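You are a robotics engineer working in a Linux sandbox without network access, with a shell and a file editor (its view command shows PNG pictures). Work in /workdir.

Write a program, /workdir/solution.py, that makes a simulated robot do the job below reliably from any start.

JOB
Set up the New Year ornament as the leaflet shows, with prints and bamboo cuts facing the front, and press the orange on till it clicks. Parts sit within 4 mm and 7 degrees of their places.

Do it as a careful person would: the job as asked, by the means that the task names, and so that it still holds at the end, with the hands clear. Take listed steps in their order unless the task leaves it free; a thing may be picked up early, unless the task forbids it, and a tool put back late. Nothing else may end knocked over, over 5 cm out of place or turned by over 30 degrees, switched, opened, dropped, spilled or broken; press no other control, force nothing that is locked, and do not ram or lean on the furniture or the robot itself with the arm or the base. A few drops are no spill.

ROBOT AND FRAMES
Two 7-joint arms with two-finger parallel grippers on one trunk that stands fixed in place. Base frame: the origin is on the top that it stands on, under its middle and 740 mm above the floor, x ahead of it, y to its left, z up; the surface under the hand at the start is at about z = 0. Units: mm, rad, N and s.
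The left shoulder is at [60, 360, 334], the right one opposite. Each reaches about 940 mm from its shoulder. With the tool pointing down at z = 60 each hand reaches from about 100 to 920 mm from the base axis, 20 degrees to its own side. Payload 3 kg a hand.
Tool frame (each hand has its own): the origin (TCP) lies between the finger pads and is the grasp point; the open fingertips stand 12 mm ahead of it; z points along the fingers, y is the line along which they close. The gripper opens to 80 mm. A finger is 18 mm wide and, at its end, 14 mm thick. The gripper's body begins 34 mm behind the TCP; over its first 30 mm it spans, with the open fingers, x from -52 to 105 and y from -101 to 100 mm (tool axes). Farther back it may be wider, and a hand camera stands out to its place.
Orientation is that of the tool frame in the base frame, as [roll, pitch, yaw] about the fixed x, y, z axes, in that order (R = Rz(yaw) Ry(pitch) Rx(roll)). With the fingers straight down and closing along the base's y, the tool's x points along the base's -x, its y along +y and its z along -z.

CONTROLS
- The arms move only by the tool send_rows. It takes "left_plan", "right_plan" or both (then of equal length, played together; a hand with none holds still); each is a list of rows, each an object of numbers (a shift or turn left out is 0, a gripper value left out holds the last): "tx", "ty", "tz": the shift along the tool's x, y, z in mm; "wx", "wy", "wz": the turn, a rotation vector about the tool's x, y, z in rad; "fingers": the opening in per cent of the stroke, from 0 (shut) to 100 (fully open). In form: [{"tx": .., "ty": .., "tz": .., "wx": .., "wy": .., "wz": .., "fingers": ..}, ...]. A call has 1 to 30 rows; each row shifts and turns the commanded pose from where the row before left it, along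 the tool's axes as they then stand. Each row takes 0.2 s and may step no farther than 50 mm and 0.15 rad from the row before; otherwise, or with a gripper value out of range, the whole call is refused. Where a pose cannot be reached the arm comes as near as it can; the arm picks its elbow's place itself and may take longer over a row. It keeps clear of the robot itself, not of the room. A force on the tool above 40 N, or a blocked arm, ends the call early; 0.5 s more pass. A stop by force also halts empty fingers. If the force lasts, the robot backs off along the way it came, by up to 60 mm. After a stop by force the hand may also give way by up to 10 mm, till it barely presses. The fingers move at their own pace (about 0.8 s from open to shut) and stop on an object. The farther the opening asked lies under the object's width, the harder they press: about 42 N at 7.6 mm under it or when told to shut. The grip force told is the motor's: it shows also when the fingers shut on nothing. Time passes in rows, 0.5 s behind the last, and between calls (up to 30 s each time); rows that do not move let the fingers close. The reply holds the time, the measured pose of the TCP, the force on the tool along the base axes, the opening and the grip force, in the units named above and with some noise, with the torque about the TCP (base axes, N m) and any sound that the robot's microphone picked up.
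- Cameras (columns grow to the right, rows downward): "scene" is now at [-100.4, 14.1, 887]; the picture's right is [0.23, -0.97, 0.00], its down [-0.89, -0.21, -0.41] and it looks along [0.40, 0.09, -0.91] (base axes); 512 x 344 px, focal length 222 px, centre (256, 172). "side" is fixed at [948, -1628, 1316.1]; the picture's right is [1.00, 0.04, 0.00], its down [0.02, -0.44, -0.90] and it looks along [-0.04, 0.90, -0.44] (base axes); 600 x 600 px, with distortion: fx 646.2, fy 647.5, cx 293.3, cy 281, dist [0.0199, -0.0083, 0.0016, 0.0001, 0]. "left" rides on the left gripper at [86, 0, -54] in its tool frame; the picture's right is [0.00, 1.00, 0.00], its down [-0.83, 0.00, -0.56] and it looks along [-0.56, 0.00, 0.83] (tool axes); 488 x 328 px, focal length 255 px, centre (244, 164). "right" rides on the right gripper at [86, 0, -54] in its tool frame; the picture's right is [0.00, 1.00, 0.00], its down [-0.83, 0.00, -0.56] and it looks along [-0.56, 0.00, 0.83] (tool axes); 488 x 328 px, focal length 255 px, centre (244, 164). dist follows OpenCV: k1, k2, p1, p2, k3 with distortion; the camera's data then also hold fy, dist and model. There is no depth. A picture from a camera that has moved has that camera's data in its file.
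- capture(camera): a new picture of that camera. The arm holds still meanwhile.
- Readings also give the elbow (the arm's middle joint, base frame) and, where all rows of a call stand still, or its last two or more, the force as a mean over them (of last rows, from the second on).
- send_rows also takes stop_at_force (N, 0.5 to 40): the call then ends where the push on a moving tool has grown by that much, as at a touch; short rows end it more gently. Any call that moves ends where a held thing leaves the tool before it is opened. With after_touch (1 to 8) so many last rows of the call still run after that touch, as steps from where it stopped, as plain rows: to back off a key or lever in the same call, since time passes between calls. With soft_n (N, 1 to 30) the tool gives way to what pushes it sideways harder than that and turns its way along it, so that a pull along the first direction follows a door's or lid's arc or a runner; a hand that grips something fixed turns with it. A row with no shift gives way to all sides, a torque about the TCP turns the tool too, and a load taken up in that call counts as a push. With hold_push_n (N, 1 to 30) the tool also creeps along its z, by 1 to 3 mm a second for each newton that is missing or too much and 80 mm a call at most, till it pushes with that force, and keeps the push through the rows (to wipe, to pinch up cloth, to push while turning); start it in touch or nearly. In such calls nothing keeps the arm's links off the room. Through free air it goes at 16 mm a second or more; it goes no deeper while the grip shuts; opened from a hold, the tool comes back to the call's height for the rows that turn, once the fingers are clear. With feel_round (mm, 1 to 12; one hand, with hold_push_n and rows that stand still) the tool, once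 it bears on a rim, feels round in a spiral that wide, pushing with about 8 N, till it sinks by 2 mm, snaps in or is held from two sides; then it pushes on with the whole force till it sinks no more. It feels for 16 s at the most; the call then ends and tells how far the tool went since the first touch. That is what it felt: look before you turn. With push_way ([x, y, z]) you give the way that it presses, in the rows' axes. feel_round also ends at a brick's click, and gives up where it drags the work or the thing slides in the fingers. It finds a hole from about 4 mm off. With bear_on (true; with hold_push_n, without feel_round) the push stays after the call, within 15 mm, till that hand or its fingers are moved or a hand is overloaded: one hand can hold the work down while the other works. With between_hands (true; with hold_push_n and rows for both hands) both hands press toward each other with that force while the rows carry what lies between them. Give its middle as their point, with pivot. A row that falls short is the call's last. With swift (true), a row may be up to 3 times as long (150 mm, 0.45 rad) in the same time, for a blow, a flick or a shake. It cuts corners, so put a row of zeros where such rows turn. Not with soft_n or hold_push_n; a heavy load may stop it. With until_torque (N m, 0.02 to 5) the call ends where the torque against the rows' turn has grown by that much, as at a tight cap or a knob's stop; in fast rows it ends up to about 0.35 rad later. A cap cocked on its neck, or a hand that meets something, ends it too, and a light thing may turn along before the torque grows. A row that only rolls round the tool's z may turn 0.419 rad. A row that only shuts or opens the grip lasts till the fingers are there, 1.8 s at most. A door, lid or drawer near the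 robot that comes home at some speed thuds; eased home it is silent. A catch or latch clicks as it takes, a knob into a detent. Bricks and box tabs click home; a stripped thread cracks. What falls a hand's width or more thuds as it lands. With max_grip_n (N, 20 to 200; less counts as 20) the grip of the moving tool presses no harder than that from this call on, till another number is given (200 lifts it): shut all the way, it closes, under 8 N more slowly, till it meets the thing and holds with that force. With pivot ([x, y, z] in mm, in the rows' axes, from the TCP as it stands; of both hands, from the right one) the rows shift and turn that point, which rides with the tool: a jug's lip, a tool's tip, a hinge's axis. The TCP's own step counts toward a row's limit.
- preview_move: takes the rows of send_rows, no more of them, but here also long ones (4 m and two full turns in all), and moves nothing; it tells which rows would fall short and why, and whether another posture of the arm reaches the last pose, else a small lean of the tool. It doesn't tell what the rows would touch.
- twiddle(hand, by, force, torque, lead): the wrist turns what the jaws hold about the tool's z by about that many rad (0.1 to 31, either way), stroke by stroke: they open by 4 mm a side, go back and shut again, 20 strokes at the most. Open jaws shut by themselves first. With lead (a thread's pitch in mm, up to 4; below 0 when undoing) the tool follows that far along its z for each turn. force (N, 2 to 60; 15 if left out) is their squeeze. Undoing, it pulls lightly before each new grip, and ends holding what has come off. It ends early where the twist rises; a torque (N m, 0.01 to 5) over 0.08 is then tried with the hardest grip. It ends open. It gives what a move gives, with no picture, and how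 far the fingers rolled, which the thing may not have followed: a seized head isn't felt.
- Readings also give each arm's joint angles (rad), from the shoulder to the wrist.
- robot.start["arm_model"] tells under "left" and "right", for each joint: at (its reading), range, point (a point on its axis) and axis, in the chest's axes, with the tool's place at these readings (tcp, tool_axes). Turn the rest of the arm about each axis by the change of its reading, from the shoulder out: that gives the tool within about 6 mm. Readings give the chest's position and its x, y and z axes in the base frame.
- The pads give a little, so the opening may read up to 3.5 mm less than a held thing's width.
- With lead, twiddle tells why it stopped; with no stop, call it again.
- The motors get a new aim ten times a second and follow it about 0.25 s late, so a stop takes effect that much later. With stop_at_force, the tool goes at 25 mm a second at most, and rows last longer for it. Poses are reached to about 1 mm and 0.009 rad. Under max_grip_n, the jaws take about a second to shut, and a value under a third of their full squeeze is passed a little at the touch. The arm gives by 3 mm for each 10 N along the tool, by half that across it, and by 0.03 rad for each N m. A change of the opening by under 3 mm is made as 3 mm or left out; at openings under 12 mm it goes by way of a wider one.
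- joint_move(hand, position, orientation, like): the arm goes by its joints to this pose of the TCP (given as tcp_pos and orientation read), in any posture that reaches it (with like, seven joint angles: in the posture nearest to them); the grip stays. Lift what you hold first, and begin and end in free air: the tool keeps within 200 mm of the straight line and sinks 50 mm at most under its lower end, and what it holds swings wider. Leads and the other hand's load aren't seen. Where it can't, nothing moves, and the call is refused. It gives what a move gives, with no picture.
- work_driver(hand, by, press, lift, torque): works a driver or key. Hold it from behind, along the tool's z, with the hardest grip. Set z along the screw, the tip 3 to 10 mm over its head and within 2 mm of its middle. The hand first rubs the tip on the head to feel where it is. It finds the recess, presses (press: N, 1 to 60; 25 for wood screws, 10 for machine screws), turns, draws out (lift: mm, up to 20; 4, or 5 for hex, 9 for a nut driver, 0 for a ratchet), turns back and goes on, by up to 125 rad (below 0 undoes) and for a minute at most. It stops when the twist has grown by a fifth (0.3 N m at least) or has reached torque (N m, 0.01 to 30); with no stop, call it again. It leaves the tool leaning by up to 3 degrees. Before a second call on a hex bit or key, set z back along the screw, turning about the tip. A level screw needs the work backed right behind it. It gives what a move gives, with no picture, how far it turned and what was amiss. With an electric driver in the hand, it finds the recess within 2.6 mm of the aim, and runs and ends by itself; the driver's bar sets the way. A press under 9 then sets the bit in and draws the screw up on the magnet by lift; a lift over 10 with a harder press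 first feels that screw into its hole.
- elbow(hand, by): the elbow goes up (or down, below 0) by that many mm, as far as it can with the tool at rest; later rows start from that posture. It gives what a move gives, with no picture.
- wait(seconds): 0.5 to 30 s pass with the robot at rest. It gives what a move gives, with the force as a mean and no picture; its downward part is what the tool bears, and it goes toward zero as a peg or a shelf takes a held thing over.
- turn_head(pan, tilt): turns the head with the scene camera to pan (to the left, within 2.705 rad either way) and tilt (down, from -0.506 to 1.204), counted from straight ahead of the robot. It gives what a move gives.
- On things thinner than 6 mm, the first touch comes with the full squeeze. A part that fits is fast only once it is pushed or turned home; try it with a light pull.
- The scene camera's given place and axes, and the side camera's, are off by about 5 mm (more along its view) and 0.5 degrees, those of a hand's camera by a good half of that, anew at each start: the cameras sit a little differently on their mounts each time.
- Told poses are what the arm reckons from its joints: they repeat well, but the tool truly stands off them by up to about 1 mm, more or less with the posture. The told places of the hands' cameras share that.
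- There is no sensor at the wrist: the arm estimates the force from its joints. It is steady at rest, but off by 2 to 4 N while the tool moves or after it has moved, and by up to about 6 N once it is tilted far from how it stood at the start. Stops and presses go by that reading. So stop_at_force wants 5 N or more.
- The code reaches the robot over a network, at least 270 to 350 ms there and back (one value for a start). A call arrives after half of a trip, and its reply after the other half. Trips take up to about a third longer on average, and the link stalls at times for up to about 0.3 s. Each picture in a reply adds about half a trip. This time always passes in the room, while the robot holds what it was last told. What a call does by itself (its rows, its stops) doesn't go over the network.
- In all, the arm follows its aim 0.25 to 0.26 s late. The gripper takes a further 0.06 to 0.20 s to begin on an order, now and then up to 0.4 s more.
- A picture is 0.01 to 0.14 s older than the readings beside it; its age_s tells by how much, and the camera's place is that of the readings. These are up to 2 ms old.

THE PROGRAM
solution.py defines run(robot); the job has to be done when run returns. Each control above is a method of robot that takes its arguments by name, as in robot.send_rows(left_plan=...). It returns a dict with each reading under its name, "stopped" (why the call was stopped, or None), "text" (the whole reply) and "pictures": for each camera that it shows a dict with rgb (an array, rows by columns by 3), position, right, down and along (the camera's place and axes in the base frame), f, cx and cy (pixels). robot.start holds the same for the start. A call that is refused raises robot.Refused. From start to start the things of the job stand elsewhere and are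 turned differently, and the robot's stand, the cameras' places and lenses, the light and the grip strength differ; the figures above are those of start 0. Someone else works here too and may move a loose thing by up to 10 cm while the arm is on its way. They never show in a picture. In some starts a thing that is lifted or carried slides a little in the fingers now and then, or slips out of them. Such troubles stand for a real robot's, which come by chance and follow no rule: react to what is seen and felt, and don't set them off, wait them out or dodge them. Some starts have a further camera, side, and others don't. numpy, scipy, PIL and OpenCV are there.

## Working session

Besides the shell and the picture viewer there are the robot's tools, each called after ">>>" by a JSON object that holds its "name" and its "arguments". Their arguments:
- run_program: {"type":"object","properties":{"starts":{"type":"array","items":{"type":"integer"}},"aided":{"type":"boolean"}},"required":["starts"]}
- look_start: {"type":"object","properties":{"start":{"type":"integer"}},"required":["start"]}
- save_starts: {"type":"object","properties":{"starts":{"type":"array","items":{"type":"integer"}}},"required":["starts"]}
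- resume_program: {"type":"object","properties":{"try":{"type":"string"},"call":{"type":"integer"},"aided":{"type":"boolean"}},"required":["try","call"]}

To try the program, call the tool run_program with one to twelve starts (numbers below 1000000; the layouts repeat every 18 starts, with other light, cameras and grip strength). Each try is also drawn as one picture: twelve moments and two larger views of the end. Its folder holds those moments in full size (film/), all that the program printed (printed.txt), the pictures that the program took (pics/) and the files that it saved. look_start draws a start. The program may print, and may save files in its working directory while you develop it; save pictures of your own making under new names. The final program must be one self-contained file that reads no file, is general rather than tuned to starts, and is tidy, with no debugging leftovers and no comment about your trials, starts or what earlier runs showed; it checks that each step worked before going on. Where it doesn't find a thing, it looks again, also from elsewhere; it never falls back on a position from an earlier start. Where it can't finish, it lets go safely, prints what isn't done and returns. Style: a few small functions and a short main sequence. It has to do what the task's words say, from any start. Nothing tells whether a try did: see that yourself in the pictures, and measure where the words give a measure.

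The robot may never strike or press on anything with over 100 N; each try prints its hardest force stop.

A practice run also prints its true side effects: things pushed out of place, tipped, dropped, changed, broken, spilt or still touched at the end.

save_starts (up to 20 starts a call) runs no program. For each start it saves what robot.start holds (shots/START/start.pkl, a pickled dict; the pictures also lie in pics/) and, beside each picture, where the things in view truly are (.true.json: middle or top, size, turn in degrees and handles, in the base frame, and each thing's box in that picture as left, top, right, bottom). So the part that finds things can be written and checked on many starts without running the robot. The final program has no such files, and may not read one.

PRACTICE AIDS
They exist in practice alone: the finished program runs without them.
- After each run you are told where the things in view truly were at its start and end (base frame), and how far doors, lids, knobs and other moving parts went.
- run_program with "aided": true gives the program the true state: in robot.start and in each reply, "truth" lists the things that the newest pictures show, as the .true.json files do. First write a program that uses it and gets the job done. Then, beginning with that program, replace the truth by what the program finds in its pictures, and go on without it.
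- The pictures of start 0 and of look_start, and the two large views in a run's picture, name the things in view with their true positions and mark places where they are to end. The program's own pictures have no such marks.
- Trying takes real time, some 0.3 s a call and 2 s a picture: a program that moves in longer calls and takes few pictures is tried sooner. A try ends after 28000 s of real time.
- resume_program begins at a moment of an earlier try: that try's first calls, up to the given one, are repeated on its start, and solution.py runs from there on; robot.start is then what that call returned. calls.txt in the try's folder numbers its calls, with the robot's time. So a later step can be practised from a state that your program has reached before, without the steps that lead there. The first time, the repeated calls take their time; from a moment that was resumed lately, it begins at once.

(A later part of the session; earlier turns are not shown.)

>>> {"name": "run_program", "arguments": {"starts": [6,9,7,8,10,11,13,15,16,17,24,27], "aided": true}}

```text
start 6: the program ran to its end; ended at 543 s after 287 calls; force stops 0; side effects: none; picture: runs/019_start6/film.png
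truly, at the start (base frame, mm): lacquer board middle [377.0, 174.0, 16.0], turned -86.0 degrees; offering stand foot middle [506.0, 522.0, 22.0], turned -122.0 degrees; offering tray middle [331.0, 576.0, 15.0], turned 15.0 degrees; large mochi middle [532.0, 59.0, 17.0], turned -12.0 degrees; small mochi middle [441.0, 656.0, 15.0], turned -106.0 degrees; straw tub middle [150.0, 169.0, 17.0], turned 74.0 degrees; bamboo bundle middle [279.0, -7.0, 50.0], turned -77.0 degrees; straw tub middle [214.0, 248.0, 17.0], turned 172.0 degrees; bamboo bundle middle [274.0, -56.0, 50.0], turned -151.0 degrees; sake barrel middle [540.0, -135.0, 18.0], turned 100.0 degrees; gold screen middle [469.0, -139.0, 71.0], turned -92.0 degrees; red fan middle [411.0, -86.0, 61.0], turned -92.0 degrees; greeting plaque middle [406.0, -196.0, 41.0], turned -92.0 degrees; toy orange middle [516.0, 340.0, 12.0], turned 47.0 degrees; leaflet middle [711.0, 379.0, 133.0], turned -92.0 degrees; ornament holder middle [439.0, -137.0, 14.0], turned -92.0 degrees
truly, at the end (base frame, mm): lacquer board middle [377.0, 174.0, 16.0], turned -86.0 degrees; offering stand foot middle [505.0, 522.0, 22.0], turned -122.0 degrees; offering tray middle [331.0, 575.0, 15.0], turned 15.0 degrees; large mochi middle [532.0, 59.0, 17.0], turned -12.0 degrees; small mochi middle [441.0, 656.0, 15.0], turned -102.0 degrees; straw tub middle [150.0, 168.0, 17.0], turned 55.0 degrees; bamboo bundle middle [279.0, -7.0, 50.0], turned -78.0 degrees; straw tub middle [211.0, 250.0, 17.0], turned 156.0 degrees; bamboo bundle middle [275.0, -58.0, 50.0], turned -150.0 degrees; sake barrel middle [539.0, -134.0, 18.0], turned 87.0 degrees; gold screen middle [469.0, -138.0, 71.0], turned -92.0 degrees; red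 fan middle [411.0, -86.0, 61.0], turned -92.0 degrees; greeting plaque middle [406.0, -196.0, 41.0], turned -92.0 degrees; toy orange middle [516.0, 341.0, 12.0], turned 47.0 degrees; ornament holder middle [439.0, -137.0, 14.0], turned -92.0 degrees

start 9: the program ran to its end; ended at 627 s after 309 calls; force stops 0; side effects: none; picture: runs/019_start9/film.png
truly, at the start (base frame, mm): lacquer board middle [372.0, 83.0, 16.0], turned -95.0 degrees; offering stand foot middle [409.0, 307.0, 22.0], turned 36.0 degrees; offering tray middle [294.0, 426.0, 15.0], turned -108.0 degrees; large mochi middle [177.0, 218.0, 17.0], turned 171.0 degrees; small mochi middle [520.0, 81.0, 15.0], turned -13.0 degrees; straw tub middle [543.0, -4.0, 17.0], turned 116.0 degrees; bamboo bundle middle [405.0, -104.0, 50.0], turned -94.0 degrees; straw tub middle [157.0, 40.0, 17.0], turned 147.0 degrees; bamboo bundle middle [398.0, -237.0, 50.0], turned -141.0 degrees; sake barrel middle [353.0, -120.0, 18.0], turned -119.0 degrees; gold screen middle [585.0, -219.0, 71.0], turned -79.0 degrees; red fan middle [517.0, -181.0, 61.0], turned -79.0 degrees; greeting plaque middle [538.0, -290.0, 41.0], turned -79.0 degrees; toy orange middle [538.0, 243.0, 12.0], turned 75.0 degrees; leaflet middle [688.0, 298.0, 133.0], turned -90.0 degrees; ornament holder middle [556.0, -225.0, 14.0], turned -79.0 degrees
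truly, at the end (base frame, mm): lacquer board middle [372.0, 83.0, 16.0], turned -95.0 degrees; offering stand foot middle [408.0, 307.0, 22.0], turned 36.0 degrees; offering tray middle [294.0, 426.0, 15.0], turned -108.0 degrees; large mochi middle [177.0, 218.0, 17.0], turned 171.0 degrees; small mochi middle [519.0, 81.0, 15.0], turned -14.0 degrees; straw tub middle [543.0, -4.0, 17.0], turned 116.0 degrees; bamboo bundle middle [404.0, -104.0, 50.0], turned -95.0 degrees; straw tub middle [158.0, 41.0, 17.0], turned 147.0 degrees; bamboo bundle middle [399.0, -236.0, 50.0], turned -142.0 degrees; sake barrel middle [353.0, -120.0, 18.0], turned -119.0 degrees; gold screen middle [584.0, -219.0, 71.0], turned -79.0 degrees; red fan middle [516.0, -182.0, 61.0], turned -79.0 degrees; greeting plaque middle [537.0, -289.0, 41.0], turned -79.0 degrees; toy orange middle [538.0, 243.0, 12.0], turned 75.0 degrees; ornament holder middle [555.0, -225.0, 14.0], turned -79.0 degrees

start 7: the program ran to its end; ended at 544 s after 283 calls; force stops 0; side effects: none; picture: runs/019_start7/film.png
truly, at the start (base frame, mm): lacquer board middle [166.0, 121.0, 16.0], turned -84.0 degrees; offering stand foot middle [466.0, 154.0, 22.0], turned -58.0 degrees; offering tray middle [214.0, 490.0, 15.0], turned 96.0 degrees; large mochi middle [446.0, 266.0, 17.0], turned -87.0 degrees; small mochi middle [335.0, 302.0, 15.0], turned 165.0 degrees; straw tub middle [62.0, -176.0, 17.0], turned 149.0 degrees; bamboo bundle middle [231.0, -65.0, 50.0], turned -49.0 degrees; straw tub middle [151.0, -222.0, 17.0], turned 111.0 degrees; bamboo bundle middle [251.0, -254.0, 50.0], turned -151.0 degrees; gold screen middle [457.0, -226.0, 71.0], turned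 -73.0 degrees; red fan middle [384.0, -196.0, 61.0], turned -73.0 degrees; greeting plaque middle [417.0, -301.0, 41.0], turned -73.0 degrees; toy orange middle [292.0, 385.0, 12.0], turned -166.0 degrees; ornament holder middle [428.0, -235.0, 14.0], turned -73.0 degrees; leaflet middle [653.0, 215.0, 133.0], turned -94.0 degrees
truly, at the end (base frame, mm): lacquer board middle [166.0, 121.0, 16.0], turned -84.0 degrees; offering stand foot middle [467.0, 154.0, 22.0], turned -58.0 degrees; offering tray middle [215.0, 490.0, 15.0], turned 96.0 degrees; large mochi middle [446.0, 266.0, 17.0], turned -86.0 degrees; small mochi middle [335.0, 302.0, 15.0], turned 165.0 degrees; straw tub middle [61.0, -176.0, 17.0], turned 149.0 degrees; bamboo bundle middle [231.0, -65.0, 50.0], turned -50.0 degrees; straw tub middle [151.0, -222.0, 17.0], turned 111.0 degrees; bamboo bundle middle [251.0, -253.0, 50.0], turned -150.0 degrees; gold screen middle [456.0, -226.0, 71.0], turned -73.0 degrees; red fan middle [384.0, -196.0, 61.0], turned -73.0 degrees; greeting plaque middle [417.0, -302.0, 41.0], turned -73.0 degrees; toy orange middle [292.0, 385.0, 12.0], turned -166.0 degrees; ornament holder middle [428.0, -235.0, 14.0], turned -73.0 degrees

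start 8: the program ran to its end; ended at 600 s after 296 calls; force stops 0; side effects: none; picture: runs/019_start8/film.png
truly, at the start (base frame, mm): lacquer board middle [306.0, 51.0, 16.0], turned -175.0 degrees; offering stand foot middle [247.0, 282.0, 22.0], turned -77.0 degrees; offering tray middle [233.0, 450.0, 15.0], turned 72.0 degrees; large mochi middle [419.0, 381.0, 17.0], turned -88.0 degrees; small mochi middle [406.0, 240.0, 15.0], turned 172.0 degrees; straw tub middle [322.0, 195.0, 17.0], turned -66.0 degrees; bamboo bundle middle [286.0, -131.0, 50.0], turned -37.0 degrees; straw tub middle [192.0, -111.0, 17.0], turned -106.0 degrees; bamboo bundle middle [337.0, -188.0, 50.0], turned -141.0 degrees; sake barrel middle [323.0, -356.0, 18.0], turned 28.0 degrees; gold screen middle [545.0, -225.0, 71.0], turned -113.0 degrees; red fan middle [510.0, -155.0, 61.0], turned -113.0 degrees; toy orange middle [445.0, 482.0, 12.0], turned -157.0 degrees; leaflet middle [687.0, 192.0, 133.0], turned -96.0 degrees; ornament holder middle [518.0, -213.0, 14.0], turned -113.0 degrees
truly, at the end (base frame, mm): lacquer board middle [306.0, 51.0, 16.0], turned -175.0 degrees; offering stand foot middle [248.0, 282.0, 22.0], turned -77.0 degrees; offering tray middle [233.0, 450.0, 15.0], turned 72.0 degrees; large mochi middle [420.0, 382.0, 17.0], turned -89.0 degrees; small mochi middle [406.0, 239.0, 15.0], turned 172.0 degrees; straw tub middle [322.0, 195.0, 17.0], turned -65.0 degrees; bamboo bundle middle [286.0, -131.0, 50.0], turned -38.0 degrees; straw tub middle [193.0, -110.0, 17.0], turned -107.0 degrees; bamboo bundle middle [339.0, -189.0, 50.0], turned -141.0 degrees; sake barrel middle [323.0, -356.0, 18.0], turned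 28.0 degrees; gold screen middle [547.0, -225.0, 71.0], turned -113.0 degrees; red fan middle [509.0, -155.0, 61.0], turned -113.0 degrees; greeting plaque middle [466.0, -256.0, 41.0], turned -113.0 degrees; toy orange middle [445.0, 481.0, 12.0], turned -157.0 degrees; ornament holder middle [517.0, -213.0, 14.0], turned -113.0 degrees

start 10: the program ran to its end; ended at 597 s after 302 calls; force stops 0; side effects: none; picture: runs/019_start10/film.png
truly, at the start (base frame, mm): lacquer board middle [358.0, 68.0, 16.0], turned -19.0 degrees; offering stand foot middle [353.0, 278.0, 22.0], turned 171.0 degrees; offering tray middle [191.0, 521.0, 15.0], turned 166.0 degrees; large mochi middle [256.0, 257.0, 17.0], turned 129.0 degrees; small mochi middle [515.0, 283.0, 15.0], turned 34.0 degrees; straw tub middle [115.0, -174.0, 17.0], turned -88.0 degrees; bamboo bundle middle [329.0, -115.0, 50.0], turned -100.0 degrees; straw tub middle [201.0, -214.0, 17.0], turned 130.0 degrees; bamboo bundle middle [307.0, -180.0, 50.0], turned -163.0 degrees; sake barrel middle [575.0, -216.0, 18.0], turned 107.0 degrees; gold screen middle [482.0, -252.0, 71.0], turned -86.0 degrees; red fan middle [419.0, -206.0, 61.0], turned -86.0 degrees; greeting plaque middle [426.0, -316.0, 41.0], turned -86.0 degrees; toy orange middle [442.0, 400.0, 12.0], turned -79.0 degrees; leaflet middle [683.0, 308.0, 133.0], turned -90.0 degrees; ornament holder middle [452.0, -254.0, 14.0], turned -86.0 degrees
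truly, at the end (base frame, mm): lacquer board middle [358.0, 68.0, 16.0], turned -19.0 degrees; offering stand foot middle [353.0, 277.0, 22.0], turned 171.0 degrees; offering tray middle [251.0, 500.0, 15.0], turned 164.0 degrees; large mochi middle [256.0, 256.0, 17.0], turned 132.0 degrees; small mochi middle [516.0, 283.0, 15.0], turned 35.0 degrees; straw tub middle [115.0, -174.0, 17.0], turned -77.0 degrees; bamboo bundle middle [330.0, -115.0, 50.0], turned -102.0 degrees; straw tub middle [203.0, -214.0, 17.0], turned 130.0 degrees; bamboo bundle middle [307.0, -180.0, 50.0], turned -164.0 degrees; sake barrel middle [576.0, -216.0, 18.0], turned 107.0 degrees; gold screen middle [482.0, -253.0, 71.0], turned -86.0 degrees; red fan middle [419.0, -206.0, 61.0], turned -86.0 degrees; greeting plaque middle [426.0, -316.0, 41.0], turned -86.0 degrees; toy orange middle [440.0, 400.0, 12.0], turned -84.0 degrees; ornament holder middle [452.0, -254.0, 14.0], turned -86.0 degrees

start 11: the program ran to its end; ended at 625 s after 324 calls; force stops 0; side effects: none; picture: runs/019_start11/film.png
truly, at the start (base frame, mm): lacquer board middle [240.0, 138.0, 16.0], turned -171.0 degrees; offering stand foot middle [291.0, 340.0, 22.0], turned -172.0 degrees; offering tray middle [187.0, 552.0, 15.0], turned 25.0 degrees; large mochi middle [497.0, 379.0, 17.0], turned -125.0 degrees; small mochi middle [433.0, 203.0, 15.0], turned -1.0 degrees; straw tub middle [550.0, 90.0, 17.0], turned 2.0 degrees; bamboo bundle middle [286.0, -45.0, 50.0], turned -66.0 degrees; straw tub middle [133.0, -99.0, 17.0], turned 148.0 degrees; bamboo bundle middle [296.0, -136.0, 50.0], turned -94.0 degrees; sake barrel middle [194.0, -217.0, 18.0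], turned -161.0 degrees; gold screen middle [467.0, -165.0, 71.0], turned -90.0 degrees; red fan middle [407.0, -115.0, 61.0], turned -90.0 degrees; greeting plaque middle [408.0, -225.0, 41.0], turned -90.0 degrees; toy orange middle [411.0, 439.0, 12.0], turned -159.0 degrees; leaflet middle [683.0, 274.0, 133.0], turned -91.0 degrees; ornament holder middle [437.0, -165.0, 14.0], turned -90.0 degrees
truly, at the end (base frame, mm): lacquer board middle [240.0, 138.0, 16.0], turned -171.0 degrees; offering stand foot middle [291.0, 339.0, 22.0], turned -172.0 degrees; offering tray middle [187.0, 551.0, 15.0], turned 25.0 degrees; large mochi middle [497.0, 379.0, 17.0], turned -125.0 degrees; small mochi middle [433.0, 203.0, 15.0], turned 0.0 degrees; straw tub middle [470.0, 109.0, 17.0], turned -10.0 degrees; bamboo bundle middle [287.0, -44.0, 50.0], turned -67.0 degrees; straw tub middle [131.0, -98.0, 17.0], turned 148.0 degrees; bamboo bundle middle [296.0, -136.0, 50.0], turned -95.0 degrees; sake barrel middle [194.0, -216.0, 18.0], turned -161.0 degrees; gold screen middle [467.0, -166.0, 71.0], turned -90.0 degrees; red fan middle [407.0, -115.0, 61.0], turned -90.0 degrees; greeting plaque middle [406.0, -226.0, 41.0], turned -90.0 degrees; toy orange middle [410.0, 440.0, 12.0], turned -159.0 degrees; ornament holder middle [437.0, -165.0, 14.0], turned -90.0 degrees

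start 13: the program ran to its end; ended at 616 s after 310 calls; force stops 0; side effects: none; picture: runs/019_start13/film.png
truly, at the start (base frame, mm): lacquer board middle [349.0, 154.0, 16.0], turned -88.0 degrees; offering stand foot middle [480.0, 382.0, 22.0], turned -123.0 degrees; offering tray middle [346.0, 543.0, 15.0], turned -61.0 degrees; large mochi middle [528.0, 262.0, 17.0], turned -5.0 degrees; small mochi middle [486.0, 90.0, 15.0], turned -59.0 degrees; straw tub middle [182.0, 177.0, 17.0], turned -46.0 degrees; bamboo bundle middle [254.0, -123.0, 50.0], turned -95.0 degrees; straw tub middle [198.0, 88.0, 17.0], turned -59.0 degrees; bamboo bundle middle [300.0, -118.0, 50.0], turned -160.0 degrees; sake barrel middle [599.0, -148.0, 18.0], turned 61.0 degrees; gold screen middle [472.0, -177.0, 71.0], turned -92.0 degrees; red fan middle [415.0, -124.0, 61.0], turned -92.0 degrees; greeting plaque middle [410.0, -234.0, 41.0], turned -92.0 degrees; leaflet middle [697.0, 305.0, 133.0], turned -92.0 degrees; ornament holder middle [442.0, -175.0, 14.0], turned -92.0 degrees
truly, at the end (base frame, mm): lacquer board middle [349.0, 154.0, 16.0], turned -88.0 degrees; offering stand foot middle [481.0, 382.0, 22.0], turned -123.0 degrees; offering tray middle [346.0, 544.0, 15.0], turned -61.0 degrees; large mochi middle [527.0, 262.0, 17.0], turned 1.0 degrees; small mochi middle [486.0, 90.0, 15.0], turned -62.0 degrees; straw tub middle [182.0, 178.0, 17.0], turned -41.0 degrees; bamboo bundle middle [254.0, -123.0, 50.0], turned -96.0 degrees; straw tub middle [198.0, 88.0, 17.0], turned -59.0 degrees; bamboo bundle middle [300.0, -117.0, 50.0], turned -149.0 degrees; sake barrel middle [599.0, -149.0, 18.0], turned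 61.0 degrees; gold screen middle [472.0, -177.0, 71.0], turned -92.0 degrees; red fan middle [414.0, -124.0, 61.0], turned -92.0 degrees; greeting plaque middle [410.0, -235.0, 41.0], turned -92.0 degrees; ornament holder middle [442.0, -176.0, 14.0], turned -92.0 degrees

start 15: the program ran to its end; ended at 533 s after 268 calls; force stops 0; side effects: none; picture: runs/019_start15/film.png
truly, at the start (base frame, mm): lacquer board middle [320.0, 130.0, 16.0], turned -90.0 degrees; offering stand foot middle [259.0, 329.0, 22.0], turned -177.0 degrees; offering tray middle [307.0, 603.0, 15.0], turned 138.0 degrees; large mochi middle [466.0, 192.0, 17.0], turned -35.0 degrees; small mochi middle [463.0, 580.0, 15.0], turned -173.0 degrees; straw tub middle [230.0, -271.0, 17.0], turned 6.0 degrees; bamboo bundle middle [331.0, -82.0, 50.0], turned -88.0 degrees; straw tub middle [186.0, 132.0, 17.0], turned -46.0 degrees; bamboo bundle middle [397.0, -155.0, 50.0], turned -97.0 degrees; sake barrel middle [185.0, -11.0, 18.0], turned -171.0 degrees; gold screen middle [503.0, -168.0, 71.0], turned -91.0 degrees; red fan middle [444.0, -117.0, 61.0], turned -91.0 degrees; greeting plaque middle [442.0, -227.0, 41.0], turned -91.0 degrees; toy orange middle [381.0, 342.0, 12.0], turned -165.0 degrees; leaflet middle [634.0, 353.0, 133.0], turned -86.0 degrees; ornament holder middle [473.0, -167.0, 14.0], turned -91.0 degrees
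truly, at the end (base frame, mm): lacquer board middle [320.0, 130.0, 16.0], turned -90.0 degrees; offering stand foot middle [259.0, 329.0, 22.0], turned -177.0 degrees; offering tray middle [238.0, 632.0, 15.0], turned 136.0 degrees; large mochi middle [466.0, 192.0, 17.0], turned -35.0 degrees; small mochi middle [464.0, 581.0, 15.0], turned -173.0 degrees; straw tub middle [229.0, -272.0, 17.0], turned 6.0 degrees; bamboo bundle middle [331.0, -82.0, 50.0], turned -89.0 degrees; straw tub middle [187.0, 131.0, 17.0], turned -46.0 degrees; bamboo bundle middle [397.0, -154.0, 50.0], turned -96.0 degrees; sake barrel middle [186.0, -12.0, 18.0], turned -172.0 degrees; gold screen middle [503.0, -168.0, 71.0], turned -91.0 degrees; red fan middle [444.0, -117.0, 61.0], turned -91.0 degrees; greeting plaque middle [442.0, -227.0, 41.0], turned -91.0 degrees; toy orange middle [381.0, 342.0, 12.0], turned -165.0 degrees; ornament holder middle [473.0, -167.0, 14.0], turned -91.0 degrees

start 16: the program ran to its end; ended at 568 s after 292 calls; force stops 0; side effects: none; picture: runs/019_start16/film.png
truly, at the start (base frame, mm): lacquer board middle [414.0, 126.0, 16.0], turned 173.0 degrees; offering stand foot middle [282.0, 330.0, 22.0], turned -95.0 degrees; offering tray middle [207.0, 505.0, 15.0], turned 9.0 degrees; large mochi middle [391.0, 474.0, 17.0], turned -127.0 degrees; small mochi middle [155.0, 203.0, 15.0], turned 17.0 degrees; straw tub middle [261.0, -156.0, 17.0], turned 159.0 degrees; bamboo bundle middle [278.0, -7.0, 50.0], turned -66.0 degrees; straw tub middle [228.0, 186.0, 17.0], turned -143.0 degrees; bamboo bundle middle [300.0, -64.0, 50.0], turned -138.0 degrees; sake barrel middle [196.0, -37.0, 18.0],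 turned -100.0 degrees; gold screen middle [493.0, -176.0, 71.0], turned -102.0 degrees; red fan middle [445.0, -114.0, 61.0], turned -102.0 degrees; greeting plaque middle [422.0, -222.0, 41.0], turned -102.0 degrees; ornament holder middle [464.0, -170.0, 14.0], turned -102.0 degrees; leaflet middle [695.0, 370.0, 133.0], turned -83.0 degrees
truly, at the end (base frame, mm): lacquer board middle [414.0, 126.0, 16.0], turned 173.0 degrees; offering stand foot middle [229.0, 312.0, 22.0], turned -88.0 degrees; offering tray middle [207.0, 506.0, 15.0], turned 9.0 degrees; large mochi middle [393.0, 475.0, 17.0], turned -126.0 degrees; small mochi middle [156.0, 203.0, 15.0], turned 17.0 degrees; straw tub middle [261.0, -156.0, 17.0], turned 160.0 degrees; bamboo bundle middle [279.0, -7.0, 50.0], turned -67.0 degrees; straw tub middle [227.0, 186.0, 17.0], turned -143.0 degrees; bamboo bundle middle [301.0, -66.0, 50.0], turned -137.0 degrees; sake barrel middle [195.0, -36.0, 18.0], turned -100.0 degrees; gold screen middle [494.0, -176.0, 71.0], turned -102.0 degrees; red fan middle [445.0, -114.0, 61.0], turned -102.0 degrees; greeting plaque middle [423.0, -222.0, 41.0], turned -102.0 degrees; ornament holder middle [464.0, -169.0, 14.0], turned -102.0 degrees

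start 17: the program ran to its end; ended at 570 s after 288 calls; force stops 0; side effects: none; picture: runs/019_start17/film.png
truly, at the start (base frame, mm): lacquer board middle [353.0, 12.0, 16.0], turned -94.0 degrees; offering stand foot middle [540.0, -51.0, 22.0], turned -125.0 degrees; offering tray middle [501.0, 324.0, 15.0], turned 105.0 degrees; large mochi middle [139.0, 168.0, 17.0], turned -64.0 degrees; small mochi middle [521.0, 53.0, 15.0], turned -51.0 degrees; straw tub middle [273.0, -323.0, 17.0], turned -2.0 degrees; bamboo bundle middle [244.0, -257.0, 50.0], turned -41.0 degrees; straw tub middle [231.0, -416.0, 17.0], turned 146.0 degrees; bamboo bundle middle [414.0, -345.0, 50.0], turned -103.0 degrees; sake barrel middle [151.0, 24.0, 18.0], turned 114.0 degrees; gold screen middle [565.0, -241.0, 71.0], turned -80.0 degrees; red fan middle [497.0, -202.0, 61.0], turned -80.0 degrees; greeting plaque middle [516.0, -310.0, 41.0], turned -80.0 degrees; leaflet middle [710.0, 145.0, 133.0], turned -93.0 degrees; ornament holder middle [535.0, -246.0, 14.0], turned -80.0 degrees
truly, at the end (base frame, mm): lacquer board middle [353.0, 12.0, 16.0], turned -94.0 degrees; offering stand foot middle [540.0, -51.0, 22.0], turned -124.0 degrees; offering tray middle [501.0, 324.0, 15.0], turned 105.0 degrees; large mochi middle [140.0, 168.0, 17.0], turned -64.0 degrees; small mochi middle [534.0, 127.0, 15.0], turned -44.0 degrees; straw tub middle [272.0, -325.0, 17.0], turned 7.0 degrees; bamboo bundle middle [244.0, -256.0, 50.0], turned -41.0 degrees; straw tub middle [231.0, -416.0, 17.0], turned 144.0 degrees; bamboo bundle middle [414.0, -344.0, 50.0], turned -102.0 degrees; sake barrel middle [152.0, 24.0, 18.0], turned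 114.0 degrees; gold screen middle [567.0, -240.0, 71.0], turned -80.0 degrees; red fan middle [497.0, -202.0, 61.0], turned -80.0 degrees; greeting plaque middle [517.0, -310.0, 41.0], turned -80.0 degrees; ornament holder middle [536.0, -246.0, 14.0], turned -80.0 degrees

start 24: the program ran to its end; ended at 537 s after 283 calls; force stops 0; side effects: none; picture: runs/019_start24/film.png
truly, at the start (base frame, mm): lacquer board middle [377.0, 174.0, 16.0], turned -86.0 degrees; offering stand foot middle [506.0, 522.0, 22.0], turned -122.0 degrees; offering tray middle [331.0, 576.0, 15.0], turned 15.0 degrees; large mochi middle [532.0, 59.0, 17.0], turned -12.0 degrees; small mochi middle [441.0, 656.0, 15.0], turned -106.0 degrees; straw tub middle [150.0, 169.0, 17.0], turned 74.0 degrees; bamboo bundle middle [279.0, -7.0, 50.0], turned -77.0 degrees; straw tub middle [214.0, 248.0, 17.0], turned 172.0 degrees; bamboo bundle middle [274.0, -56.0, 50.0], turned -151.0 degrees; sake barrel middle [539.0, -136.0, 18.0], turned 100.0 degrees; gold screen middle [469.0, -139.0, 71.0], turned -92.0 degrees; red fan middle [411.0, -86.0, 61.0], turned -92.0 degrees; greeting plaque middle [406.0, -196.0, 41.0], turned -92.0 degrees; toy orange middle [517.0, 339.0, 12.0], turned 47.0 degrees; leaflet middle [711.0, 379.0, 133.0], turned -92.0 degrees; ornament holder middle [439.0, -138.0, 14.0], turned -92.0 degrees
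truly, at the end (base frame, mm): lacquer board middle [377.0, 174.0, 16.0], turned -86.0 degrees; offering stand foot middle [506.0, 521.0, 22.0], turned -122.0 degrees; offering tray middle [326.0, 576.0, 15.0], turned 15.0 degrees; large mochi middle [532.0, 59.0, 17.0], turned -13.0 degrees; small mochi middle [440.0, 656.0, 15.0], turned -105.0 degrees; straw tub middle [151.0, 170.0, 17.0], turned 74.0 degrees; bamboo bundle middle [176.0, 121.0, 11.0], turned -36.0 degrees; straw tub middle [213.0, 247.0, 17.0], turned 167.0 degrees; bamboo bundle middle [275.0, -56.0, 50.0], turned -150.0 degrees; sake barrel middle [539.0, -135.0, 18.0], turned 99.0 degrees; gold screen middle [469.0, -139.0, 71.0], turned -92.0 degrees; red fan middle [411.0, -87.0, 61.0], turned -92.0 degrees; greeting plaque middle [408.0, -196.0, 41.0], turned -92.0 degrees; toy orange middle [516.0, 340.0, 12.0], turned 47.0 degrees; ornament holder middle [439.0, -138.0, 14.0], turned -92.0 degrees

start 27: the program ran to its end; ended at 576 s after 282 calls; force stops 0; side effects: none; picture: runs/019_start27/film.png
truly, at the start (base frame, mm): lacquer board middle [372.0, 83.0, 16.0], turned -95.0 degrees; offering stand foot middle [409.0, 307.0, 22.0], turned 36.0 degrees; offering tray middle [294.0, 426.0, 15.0], turned -108.0 degrees; large mochi middle [177.0, 218.0, 17.0], turned 171.0 degrees; small mochi middle [520.0, 81.0, 15.0], turned -13.0 degrees; straw tub middle [543.0, -4.0, 17.0], turned 116.0 degrees; bamboo bundle middle [405.0, -104.0, 50.0], turned -94.0 degrees; straw tub middle [157.0, 40.0, 17.0], turned 147.0 degrees; bamboo bundle middle [398.0, -237.0, 50.0], turned -141.0 degrees; sake barrel middle [353.0, -120.0, 18.0], turned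 -119.0 degrees; gold screen middle [585.0, -219.0, 71.0], turned -79.0 degrees; red fan middle [517.0, -181.0, 61.0], turned -79.0 degrees; greeting plaque middle [538.0, -290.0, 41.0], turned -79.0 degrees; leaflet middle [688.0, 298.0, 133.0], turned -90.0 degrees; ornament holder middle [556.0, -225.0, 14.0], turned -79.0 degrees
truly, at the end (base frame, mm): lacquer board middle [372.0, 83.0, 16.0], turned -95.0 degrees; offering stand foot middle [448.0, 368.0, 22.0], turned 34.0 degrees; offering tray middle [294.0, 426.0, 15.0], turned -108.0 degrees; large mochi middle [182.0, 211.0, 17.0], turned 166.0 degrees; small mochi middle [520.0, 81.0, 15.0], turned -13.0 degrees; straw tub middle [543.0, -5.0, 17.0], turned 108.0 degrees; bamboo bundle middle [404.0, -104.0, 50.0], turned -95.0 degrees; straw tub middle [158.0, 41.0, 17.0], turned 148.0 degrees; bamboo bundle middle [399.0, -237.0, 50.0], turned -141.0 degrees; sake barrel middle [353.0, -119.0, 18.0], turned -115.0 degrees; gold screen middle [585.0, -219.0, 71.0], turned -79.0 degrees; red fan middle [517.0, -182.0, 61.0], turned -79.0 degrees; greeting plaque middle [537.0, -290.0, 41.0], turned -79.0 degrees; ornament holder middle [556.0, -225.0, 14.0], turned -79.0 degrees
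```

```bash
cd /workdir; for d in runs/019_start*; do echo "== $d"; cut -c1-260 $d/log.txt | grep -v '^end'; done
```

```text
== runs/019_start10
tray TROUBLE in carry the left arm was stopped: stopped (left hand): the held thing left the tool; the commanded pose is now the mea | z 164 w 0.0 (array([  10.,   -6., -124.]), [251.0, 500.0, 15.0], 'tilt', 0)
== runs/019_start11
tub MOVED LATE [-80.  19.   0.]
tub TROUBLE in down width 0.6 | z 30 w 0.6 (array([-80.,  19.,   0.]), [470.0, 109.0, 17.0], 'tilt', 0)
== runs/019_start13
== runs/019_start15
foot TROUBLE in go joint_move was refused: it found no way there; nothing moved | z 241 w 80.0 (array([0., 0., 0.]), [259.0, 329.0, 22.0], 'tilt', 0)
tray MOVED LATE [-69.  29.   0.]
tray TROUBLE in down width 0.0 | z 25 w 0.0 (array([-69.,  29.,   0.]), [238.0, 632.0, 15.0], 'tilt', 0)
== runs/019_start16
foot TROUBLE in down the right hand was stopped: stopped in row 1 (right hand): the force on the tool changed by as much as was ask | z 55 w 76.2 (array([-53., -18.,   0.]), [229.0, 312.0, 22.0], 'tilt', 0)
== runs/019_start17
small mochi MOVED LATE [13. 74.  0.]
small mochi TROUBLE in down width 0.5 | z 17 w 0.5 (array([13., 74.,  0.]), [534.0, 127.0, 15.0], 'tilt', 0)
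tub slid [ 0. -2. -1.] tilt 2
tub slid [  1.   0. -13.] tilt 1
== runs/019_start24
tray slid [  0.   1. -13.] tilt 4
tub slid [ 0. -1. -4.] tilt 0
bamboo TROUBLE in back the right arm was stopped: stopped (right hand): the held thing left the tool; the commanded pose is now the m | z 179 w 0.0 (array([-105.,  130., -161.]), [176.0, 121.0, 11.0], 'tilt', 91)
== runs/019_start27
foot TROUBLE in down the right hand was stopped: stopped in row 1 (right hand): the force on the tool changed by as much as was ask | z 56 w 75.9 (array([39., 61.,  0.]), [448.0, 368.0, 22.0], 'tilt', 0)
tray TROUBLE in go joint_move was refused: it found no way there; nothing moved | z 349 w 75.9 (array([0., 0., 0.]), [294.0, 426.0, 15.0], 'tilt', 0)
large mochi slid [ 4. -7.  0.] tilt 0
orange slid [ 0. -0. -1.] tilt 4
tub slid [2. 1. 0.] tilt 0
barrel slid [0. 0. 0.] tilt 3
== runs/019_start6
tray slid [-0. -1. -6.] tilt 1
== runs/019_start7
orange TROUBLE in go joint_move was refused: it found no way there; nothing moved | z 193 w 68.2 (array([ 0.,  0., -0.]), [292.0, 385.0, 12.0], 'tilt', 0)
== runs/019_start8
barrel TROUBLE in go joint_move was refused: it found no way there; nothing moved | z 355 w 40.9 (array([-0.,  0.,  0.]), [323.0, -356.0, 18.0], 'tilt', 0)
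== runs/019_start9
```

```bash
cd /workdir && ls && wc -l src/*.py && cat build.py dev_log.py && cat src/a_base.py src/b_shape.py
```

```text
__pycache__
_joined.py
build.py
calib.py
dev_log.py
dev_probe.py
dev_slip.py
dev_survey.py
devlib.py
dims.py
kin.py
lay.py
layouts.pkl
lib.py
m1.py
m2.py
measure.py
mont.py
o1.txt
o2.txt
old
ortho.py
pics
runs
shots
show.py
solution.py
src
start0
t1.py
t10.py
t11.py
t12.py
t13.py
t14.py
t15.py
t16.py
t17.py
t18.py
t19.py
t2.py
t20.py
t21.py
t3.py
t4.py
t5.py
t6.py
t7.py
t8.py
t9.py
   89 src/a_base.py
  119 src/b_shape.py
  138 src/c_parts.py
  226 src/d_vision.py
  101 src/e_arm.py
  232 src/f_motion.py
  171 src/g_find.py
  116 src/h_grasp.py
  171 src/i_job.py
   73 src/j_main.py
 1436 total
"""python build.py [dev.py ...]: joins src/*.py (and any dev files) into solution.py"""
import glob,sys
parts=[open(f).read().strip('\n') for f in sorted(glob.glob('/workdir/src/*.py'))+sys.argv[1:]]
open('/workdir/solution.py','w').write('\n\n\n'.join(parts)+'\n')
import pickle,time,traceback
np.set_printoptions(precision=1,suppress=True,linewidth=200)
_NAMES={'lacquer board':'board','offering stand foot':'foot','offering tray':'tray','straw tub':'tub','bamboo bundle':'bamboo','sake barrel':'barrel','gold screen':'screen','red fan':'fan','greeting plaque':'plaque','toy orange':'orange','ornament holder':'holder'}
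_S=dict(truth=[],n=0,t0=time.time(),log=open('log.txt','w'),shots=0)
def _p(*a): print(*a,file=_S['log'],flush=True)
def _truth_err(thing):
    T=thing.world(); c=apply(T,thing.shape.middle)
    u=[u for u in _S['truth'] if _NAMES.get(u['name'],u['name'])==thing.name]
    if not u: return ''
    u=min(u,key=lambda u:norm(u['centre']-c)); p=thing.kind.period or 1e-3
    return 'err %s yaw %.0f tilt %.0f/%s'%(c-u['centre'],(yaw_of(T)/DEG-u['yaw']+p/2)%p-p/2,np.arccos(min(T[2,2],1))/DEG,u['tilt'])
def LOG(what,cell,t,shots,seat=None):
    _S['n']+=1; n=_S['n']; head='%3d c%d t%.0f'%(n,_S.get('calls',0),time.time()-_S['t0'])
    if t is None:
        for t in cell.things: _p(head,what,t.name,t.world()[:3,3],'%.0f'%(yaw_of(t.world())/DEG),_truth_err(t))
        return
    m=''
    if shots:
        m='merit %.2f '%seen(cell,shots,t)+' '.join('%s%.2f/%d'%(s.arm.side[0],*support([s],[t],cell.things)) for s in shots)
        state=dict(what=what,thing=cell.things.index(t),base=cell.things.index(seat.base) if seat else None,things=[(x.name,x.world()) for x in cell.things],truth=_S['truth'],
                   shots=[dict(side=s.arm.side,jpg=cv2.imencode('.png',s.raw)[1],f=s.f,centre=s.centre,stance=s.stance.T,tool=s.tool,mount=s.arm.mount.T,gain=s.arm.gain,balls=s.balls,table=s.table,width=s.width,load=s.arm.load is t) for s in shots])
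        pickle.dump(state,open('s%03d.pkl'%n,'wb'))
    arm=[a for a in cell.arms if a.load is t]
    _p(head,t.name,what,m,'miss',seat.miss() if seat else '',_truth_err(t) if shots else '','slip %s'%(twist(arm[0].slip.T)*[1,1,1,57,57,57]) if arm and shots else '')
_run,_init,_call=run,Shot.__init__,Cell.call
def _keep(self,arm,picture,*a):
    _init(self,arm,picture,*a); self.raw=picture['rgb']; self.tool=arm.tool; self.width=arm.width
Shot.__init__=_keep
def _logged(self,control,**k):
    r=_call(self,control,**k); _S['calls']=_S.get('calls',0)+1
    if r['stopped']: _p('    stopped:',control,r['stopped'])
    if r.get('sound') or 'heard' in r['text'] or 'click' in r['text'] or 'thud' in r['text']: _p('    sound:',r.get('sound'),r['text'][-200:].replace('\n',' | '))
    return r
Cell.call=_logged
def run(robot):
    cap=robot.capture
    def capture(**k):
        r=cap(**k); _S['calls']=_S.get('calls',0)+1
        for t in r.get('truth') or []:
            same=[u for u in _S['truth'] if u['name']==t['name']]
            if len(same)>=(2 if t['name'] in('straw tub','bamboo bundle') else 1) or any(norm(np.subtract(u['centre'],t['centre']))<15 for u in same):
                seen_now=[x['centre'] for x in r['truth'] if x is not t]
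                same=[u for u in same if u['centre'] not in seen_now] or same
                _S['truth'].remove(min(same,key=lambda u:norm(np.subtract(u['centre'],t['centre']))))
            _S['truth']=_S['truth']+[t]
        return r
    robot.capture=capture
    try: _run(robot)
    except Exception:
        _p(traceback.format_exc()); print(traceback.format_exc()[-400:])
"""Sets up the New Year ornament.

Every thing is known as a small mesh. The hands' cameras find the meshes by colour and fit them by their
edges. One hand carries a part while the other hand's camera watches it go into its place.
Lengths are in mm and angles in rad; a pose is a 4 x 4 matrix, and the front of a thing is its -y.
"""
import copy
import functools
import itertools

import cv2
import numpy as np
from scipy.sparse.csgraph import dijkstra
from scipy.spatial import ConvexHull
from scipy.spatial.transform import Rotation

DEG = np.pi / 180
X, Y, Z = np.eye(3)
DICE = np.random.default_rng(0)


class Trouble(Exception):
    """A step did not work out."""


# ---------------------------------------------------------------- poses

def frame(axes, origin):
    """Poses from rotation matrices and origins."""
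    T = np.zeros(np.broadcast_shapes(np.shape(axes)[:-2], np.shape(origin)[:-1]) + (4, 4))
    T[..., :3, :3], T[..., :3, 3], T[..., 3, 3] = axes, origin, 1
    return T


def spin(axis, angle):
    """Rotation matrices about a unit axis."""
    K, angle = np.cross(np.eye(3), axis), np.asarray(angle)[..., None, None]
    return np.eye(3) + np.sin(angle) * K + (1 - np.cos(angle)) * (K @ K)


def pose(shift=(0, 0, 0), turn=(0, 0, 0)):
    return frame(Rotation.from_rotvec(turn).as_matrix(), shift)


def flat(x=0, y=0, z=0, yaw=0):
    return frame(spin(Z, yaw), np.stack(np.broadcast_arrays(x, y, z), -1))


def inv(T):
    axes = np.swapaxes(T[..., :3, :3], -1, -2)
    return frame(axes, -(axes @ T[..., :3, 3:])[..., 0])


def apply(T, points):
    """The points (or one point) as carried by each pose."""
    if np.ndim(points) == 1:
        return T[..., :3, :3] @ points + T[..., :3, 3]
    return points @ np.swapaxes(T[..., :3, :3], -1, -2) + T[..., None, :3, 3]


def twist(T):
    """Shift and rotation vector of a pose."""
    return np.r_[T[:3, 3], Rotation.from_matrix(T[:3, :3]).as_rotvec()]


def apart(A, B):
    """Distance and angle between two poses."""
    return norm(twist(inv(A) @ B).reshape(2, 3))


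def yaw_of(T):
    return np.arctan2(T[1, 0] - T[0, 1], T[0, 0] + T[1, 1])


def dot(a, b):
    return np.einsum('...k,...k->...', a, b)


def norm(v):
    return np.sqrt(dot(v, v))


def unit(v):
    return v / np.maximum(norm(v), 1e-9)[..., None]


def grid(*values):
    """All combinations of the values, a row each."""
    return np.array(list(itertools.product(*values)), float)
# ---------------------------------------------------------------- meshes and blocks

def circle(r, n=32):
    a = np.arange(n) * 2 * np.pi / n
    return r * np.c_[np.cos(a), np.sin(a)]


def arc(r, half_angle, n=13):
    """Points on a circle, left and right of its top."""
    a = np.linspace(half_angle, -half_angle, n)
    return r * np.c_[np.sin(a), np.cos(a)]


def rect(a, b):
    return np.array([[a, -b], [a, b], [-a, b], [-a, -b]], float)


def octagon(half, cut):
    corner = np.array([[half, half - cut], [half - cut, half]])
    return np.vstack([corner @ spin(Z, k * np.pi / 2)[:2, :2].T for k in range(4)])


def loft(*rows, at=np.eye(4)):
    """A skin over rows of (outline, height, colour up to the next outline), running out, up and in."""
    points = np.array([np.c_[line, np.broadcast_to(z, len(line))] for line, z, _ in rows])
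    return apply(at, points), np.array([colour for _, _, colour in rows[:-1]], float)


def lathe(*rows, at=np.eye(4), n=32):
    return loft(*[(circle(r, n), z, colour) for r, z, colour in rows], at=at)


def slab(line, low, high, side, top=None, at=np.eye(4)):
    top, hub = top or side, line * 0 + line.mean(0)
    return loft((hub, low, side), (line, low, side), (line, high, top), (hub, high, top), at=at)


def tube(outer, inner, low, high, side, top, inside, at=np.eye(4)):
    rows = (outer, low, side), (outer, high, top), (inner, high, inside), (inner, low, top), (outer, low, top)
    return loft(*rows, at=at)


def cast(faces, rays):
    """The nearest triangle along each ray from the origin, and 1 / its depth (0 for a miss)."""
    if not len(faces):
        return np.zeros(len(rays), int), np.zeros(len(rays))
    solve = np.linalg.inv(faces).transpose(2, 0, 1).astype(np.float32)
    a, b, c = rays.astype(np.float32) @ solve.transpose(0, 2, 1)
    nearness = (a + b + c) * (np.minimum(np.minimum(a, b), c) >= 0)
    return nearness.argmax(1), nearness.max(1)


class Shape:
    """Coloured triangles, the edges that may show in a picture, and dots spread over the surface."""
    SIDES = unit(np.delete(grid(*[(-1, 0, 1)] * 3), 13, 0))

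    def __init__(self, *skins):
        faces, colours, ends, sides, marked = [], [], [], [], []
        for points, colour in skins:
            ahead = np.roll(points, -1, 1)
            normal = unit(np.cross(ahead[1:] - points[:-1], points[1:] - ahead[:-1]))
            for corners in ((points[:-1], ahead[:-1], ahead[1:]), (points[:-1], ahead[1:], points[1:])):
                faces.append(np.stack(corners, 2).reshape(-1, 3, 3))
                colours.append(np.repeat(colour, points.shape[1], 0))
            change = np.r_[True, (colour[1:] != colour[:-1]).any(1), True]
            padded = np.concatenate([normal[:1], normal, normal[-1:]])
            ends += [np.stack([points, ahead], 2), np.stack([points[:-1], points[1:]], 2)]
            sides += [np.stack([padded[:-1], padded[1:]], 2), np.stack([np.roll(normal, 1, 1), normal], 2)]
            marked += [np.repeat(change, points.shape[1]), np.zeros(normal[..., 0].size, bool)]
        faces, colours = np.concatenate(faces), np.concatenate(colours)
        span = np.cross(faces[:, 1] - faces[:, 0], faces[:, 2] - faces[:, 0]) / 2
        real = norm(span) > 1e-6
        self.faces, self.colours, self.normals = faces[real], colours[real], unit(span[real])
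        self.ends, self.sides = (np.concatenate([a.reshape(-1, 2, 3) for a in part]) for part in (ends, sides))
        self.marked = np.concatenate(marked) | (dot(self.sides[:, 0], self.sides[:, 1]) < 0.75)
        self.corners = np.unique(self.faces.reshape(-1, 3).round(1), axis=0)
        self.middle = (self.corners.min(0) + self.corners.max(0)) / 2
        self.radius = norm(self.corners - self.middle).max()
        self.scatter(norm(span[real]))

    def scatter(self, areas, n=1500):
        """Spreads the dots evenly, and notes for each of SIDES which of them the shape does not hide from there."""
        a, b, c = np.outer([0.8191725, 0.6710436, 0.5497005], np.arange(n) + 0.5) % 1
        which = np.searchsorted(np.cumsum(areas), a * areas.sum())
        self.dots = np.einsum('cn,nck->nk', [1 - b ** 0.5, b ** 0.5 * c, b ** 0.5 * (1 - c)], self.faces[which])
        self.dot_faces, self.area, self.shown = which, areas.sum(), np.zeros((len(self.SIDES), n), bool)
        for side, shown in zip(self.SIDES, self.shown):
            eye = self.middle + 6 * self.radius * side
            faces, rays = self.faces - eye, self.dots - eye
            nearness = cast(faces[dot(self.normals, faces[:, 0]) < -1e-3], rays)[1]
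            shown[:] = (nearness < 1 + 0.05 / norm(rays)) | (abs(dot(self.normals[which], unit(rays)) - 0.1) < 0.2)

    def lit(self, T, faces):
        """The faces' colours under light from above."""
        return self.colours[faces] * (1 - np.outer(1 - self.normals[faces] @ T[2, :3], [0.31, 0.365, 0.44]))


def block(a, b, low, high, at=np.eye(4), corner=0, wall=1000):
    """Something to keep clear of: a box of half sizes a and b, perhaps with round corners or hollow."""
    return at @ flat(z=(low + high) / 2), np.array([a, b, (high - low) / 2]), corner, wall


def drum(r, low, high, at=np.eye(4)):
    return block(r, r, low, high, at, corner=r)


def clearance(spheres, blocks, floor=0, far=50):
    """Least distance of each set of balls from the blocks and a level floor, up to `far`."""
    centres, radii = spheres.reshape(-1, 4)[:, :3], spheres.reshape(-1, 4)[:, 3]
    least = np.minimum(centres[:, 2] - radii - floor, far)
    low = np.flatnonzero(centres[:, 2] - radii < far + max([T[2, 3] + abs(T[2, :3]) @ h for T, h, _, _ in blocks] + [0]))
    for T, half, corner, wall in blocks:
        near = low[norm(centres[low] - T[:3, 3]) - radii[low] < norm(half) + far]
        x, y, z = (abs((centres[near] - T[:3, 3]) @ T[:3, :3]) - half + [corner, corner, 0]).T
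        side = np.where((x > 0) & (y > 0), np.hypot(x, y), np.maximum(x, y)) - corner
        side = np.maximum(side, -side - wall)
        distance = np.where((side > 0) & (z > 0), np.hypot(side, z), np.maximum(side, z))
        least[near] = np.minimum(least[near], distance - radii[near])
    return least.reshape(spheres.shape[:-1]).min(-1)
```

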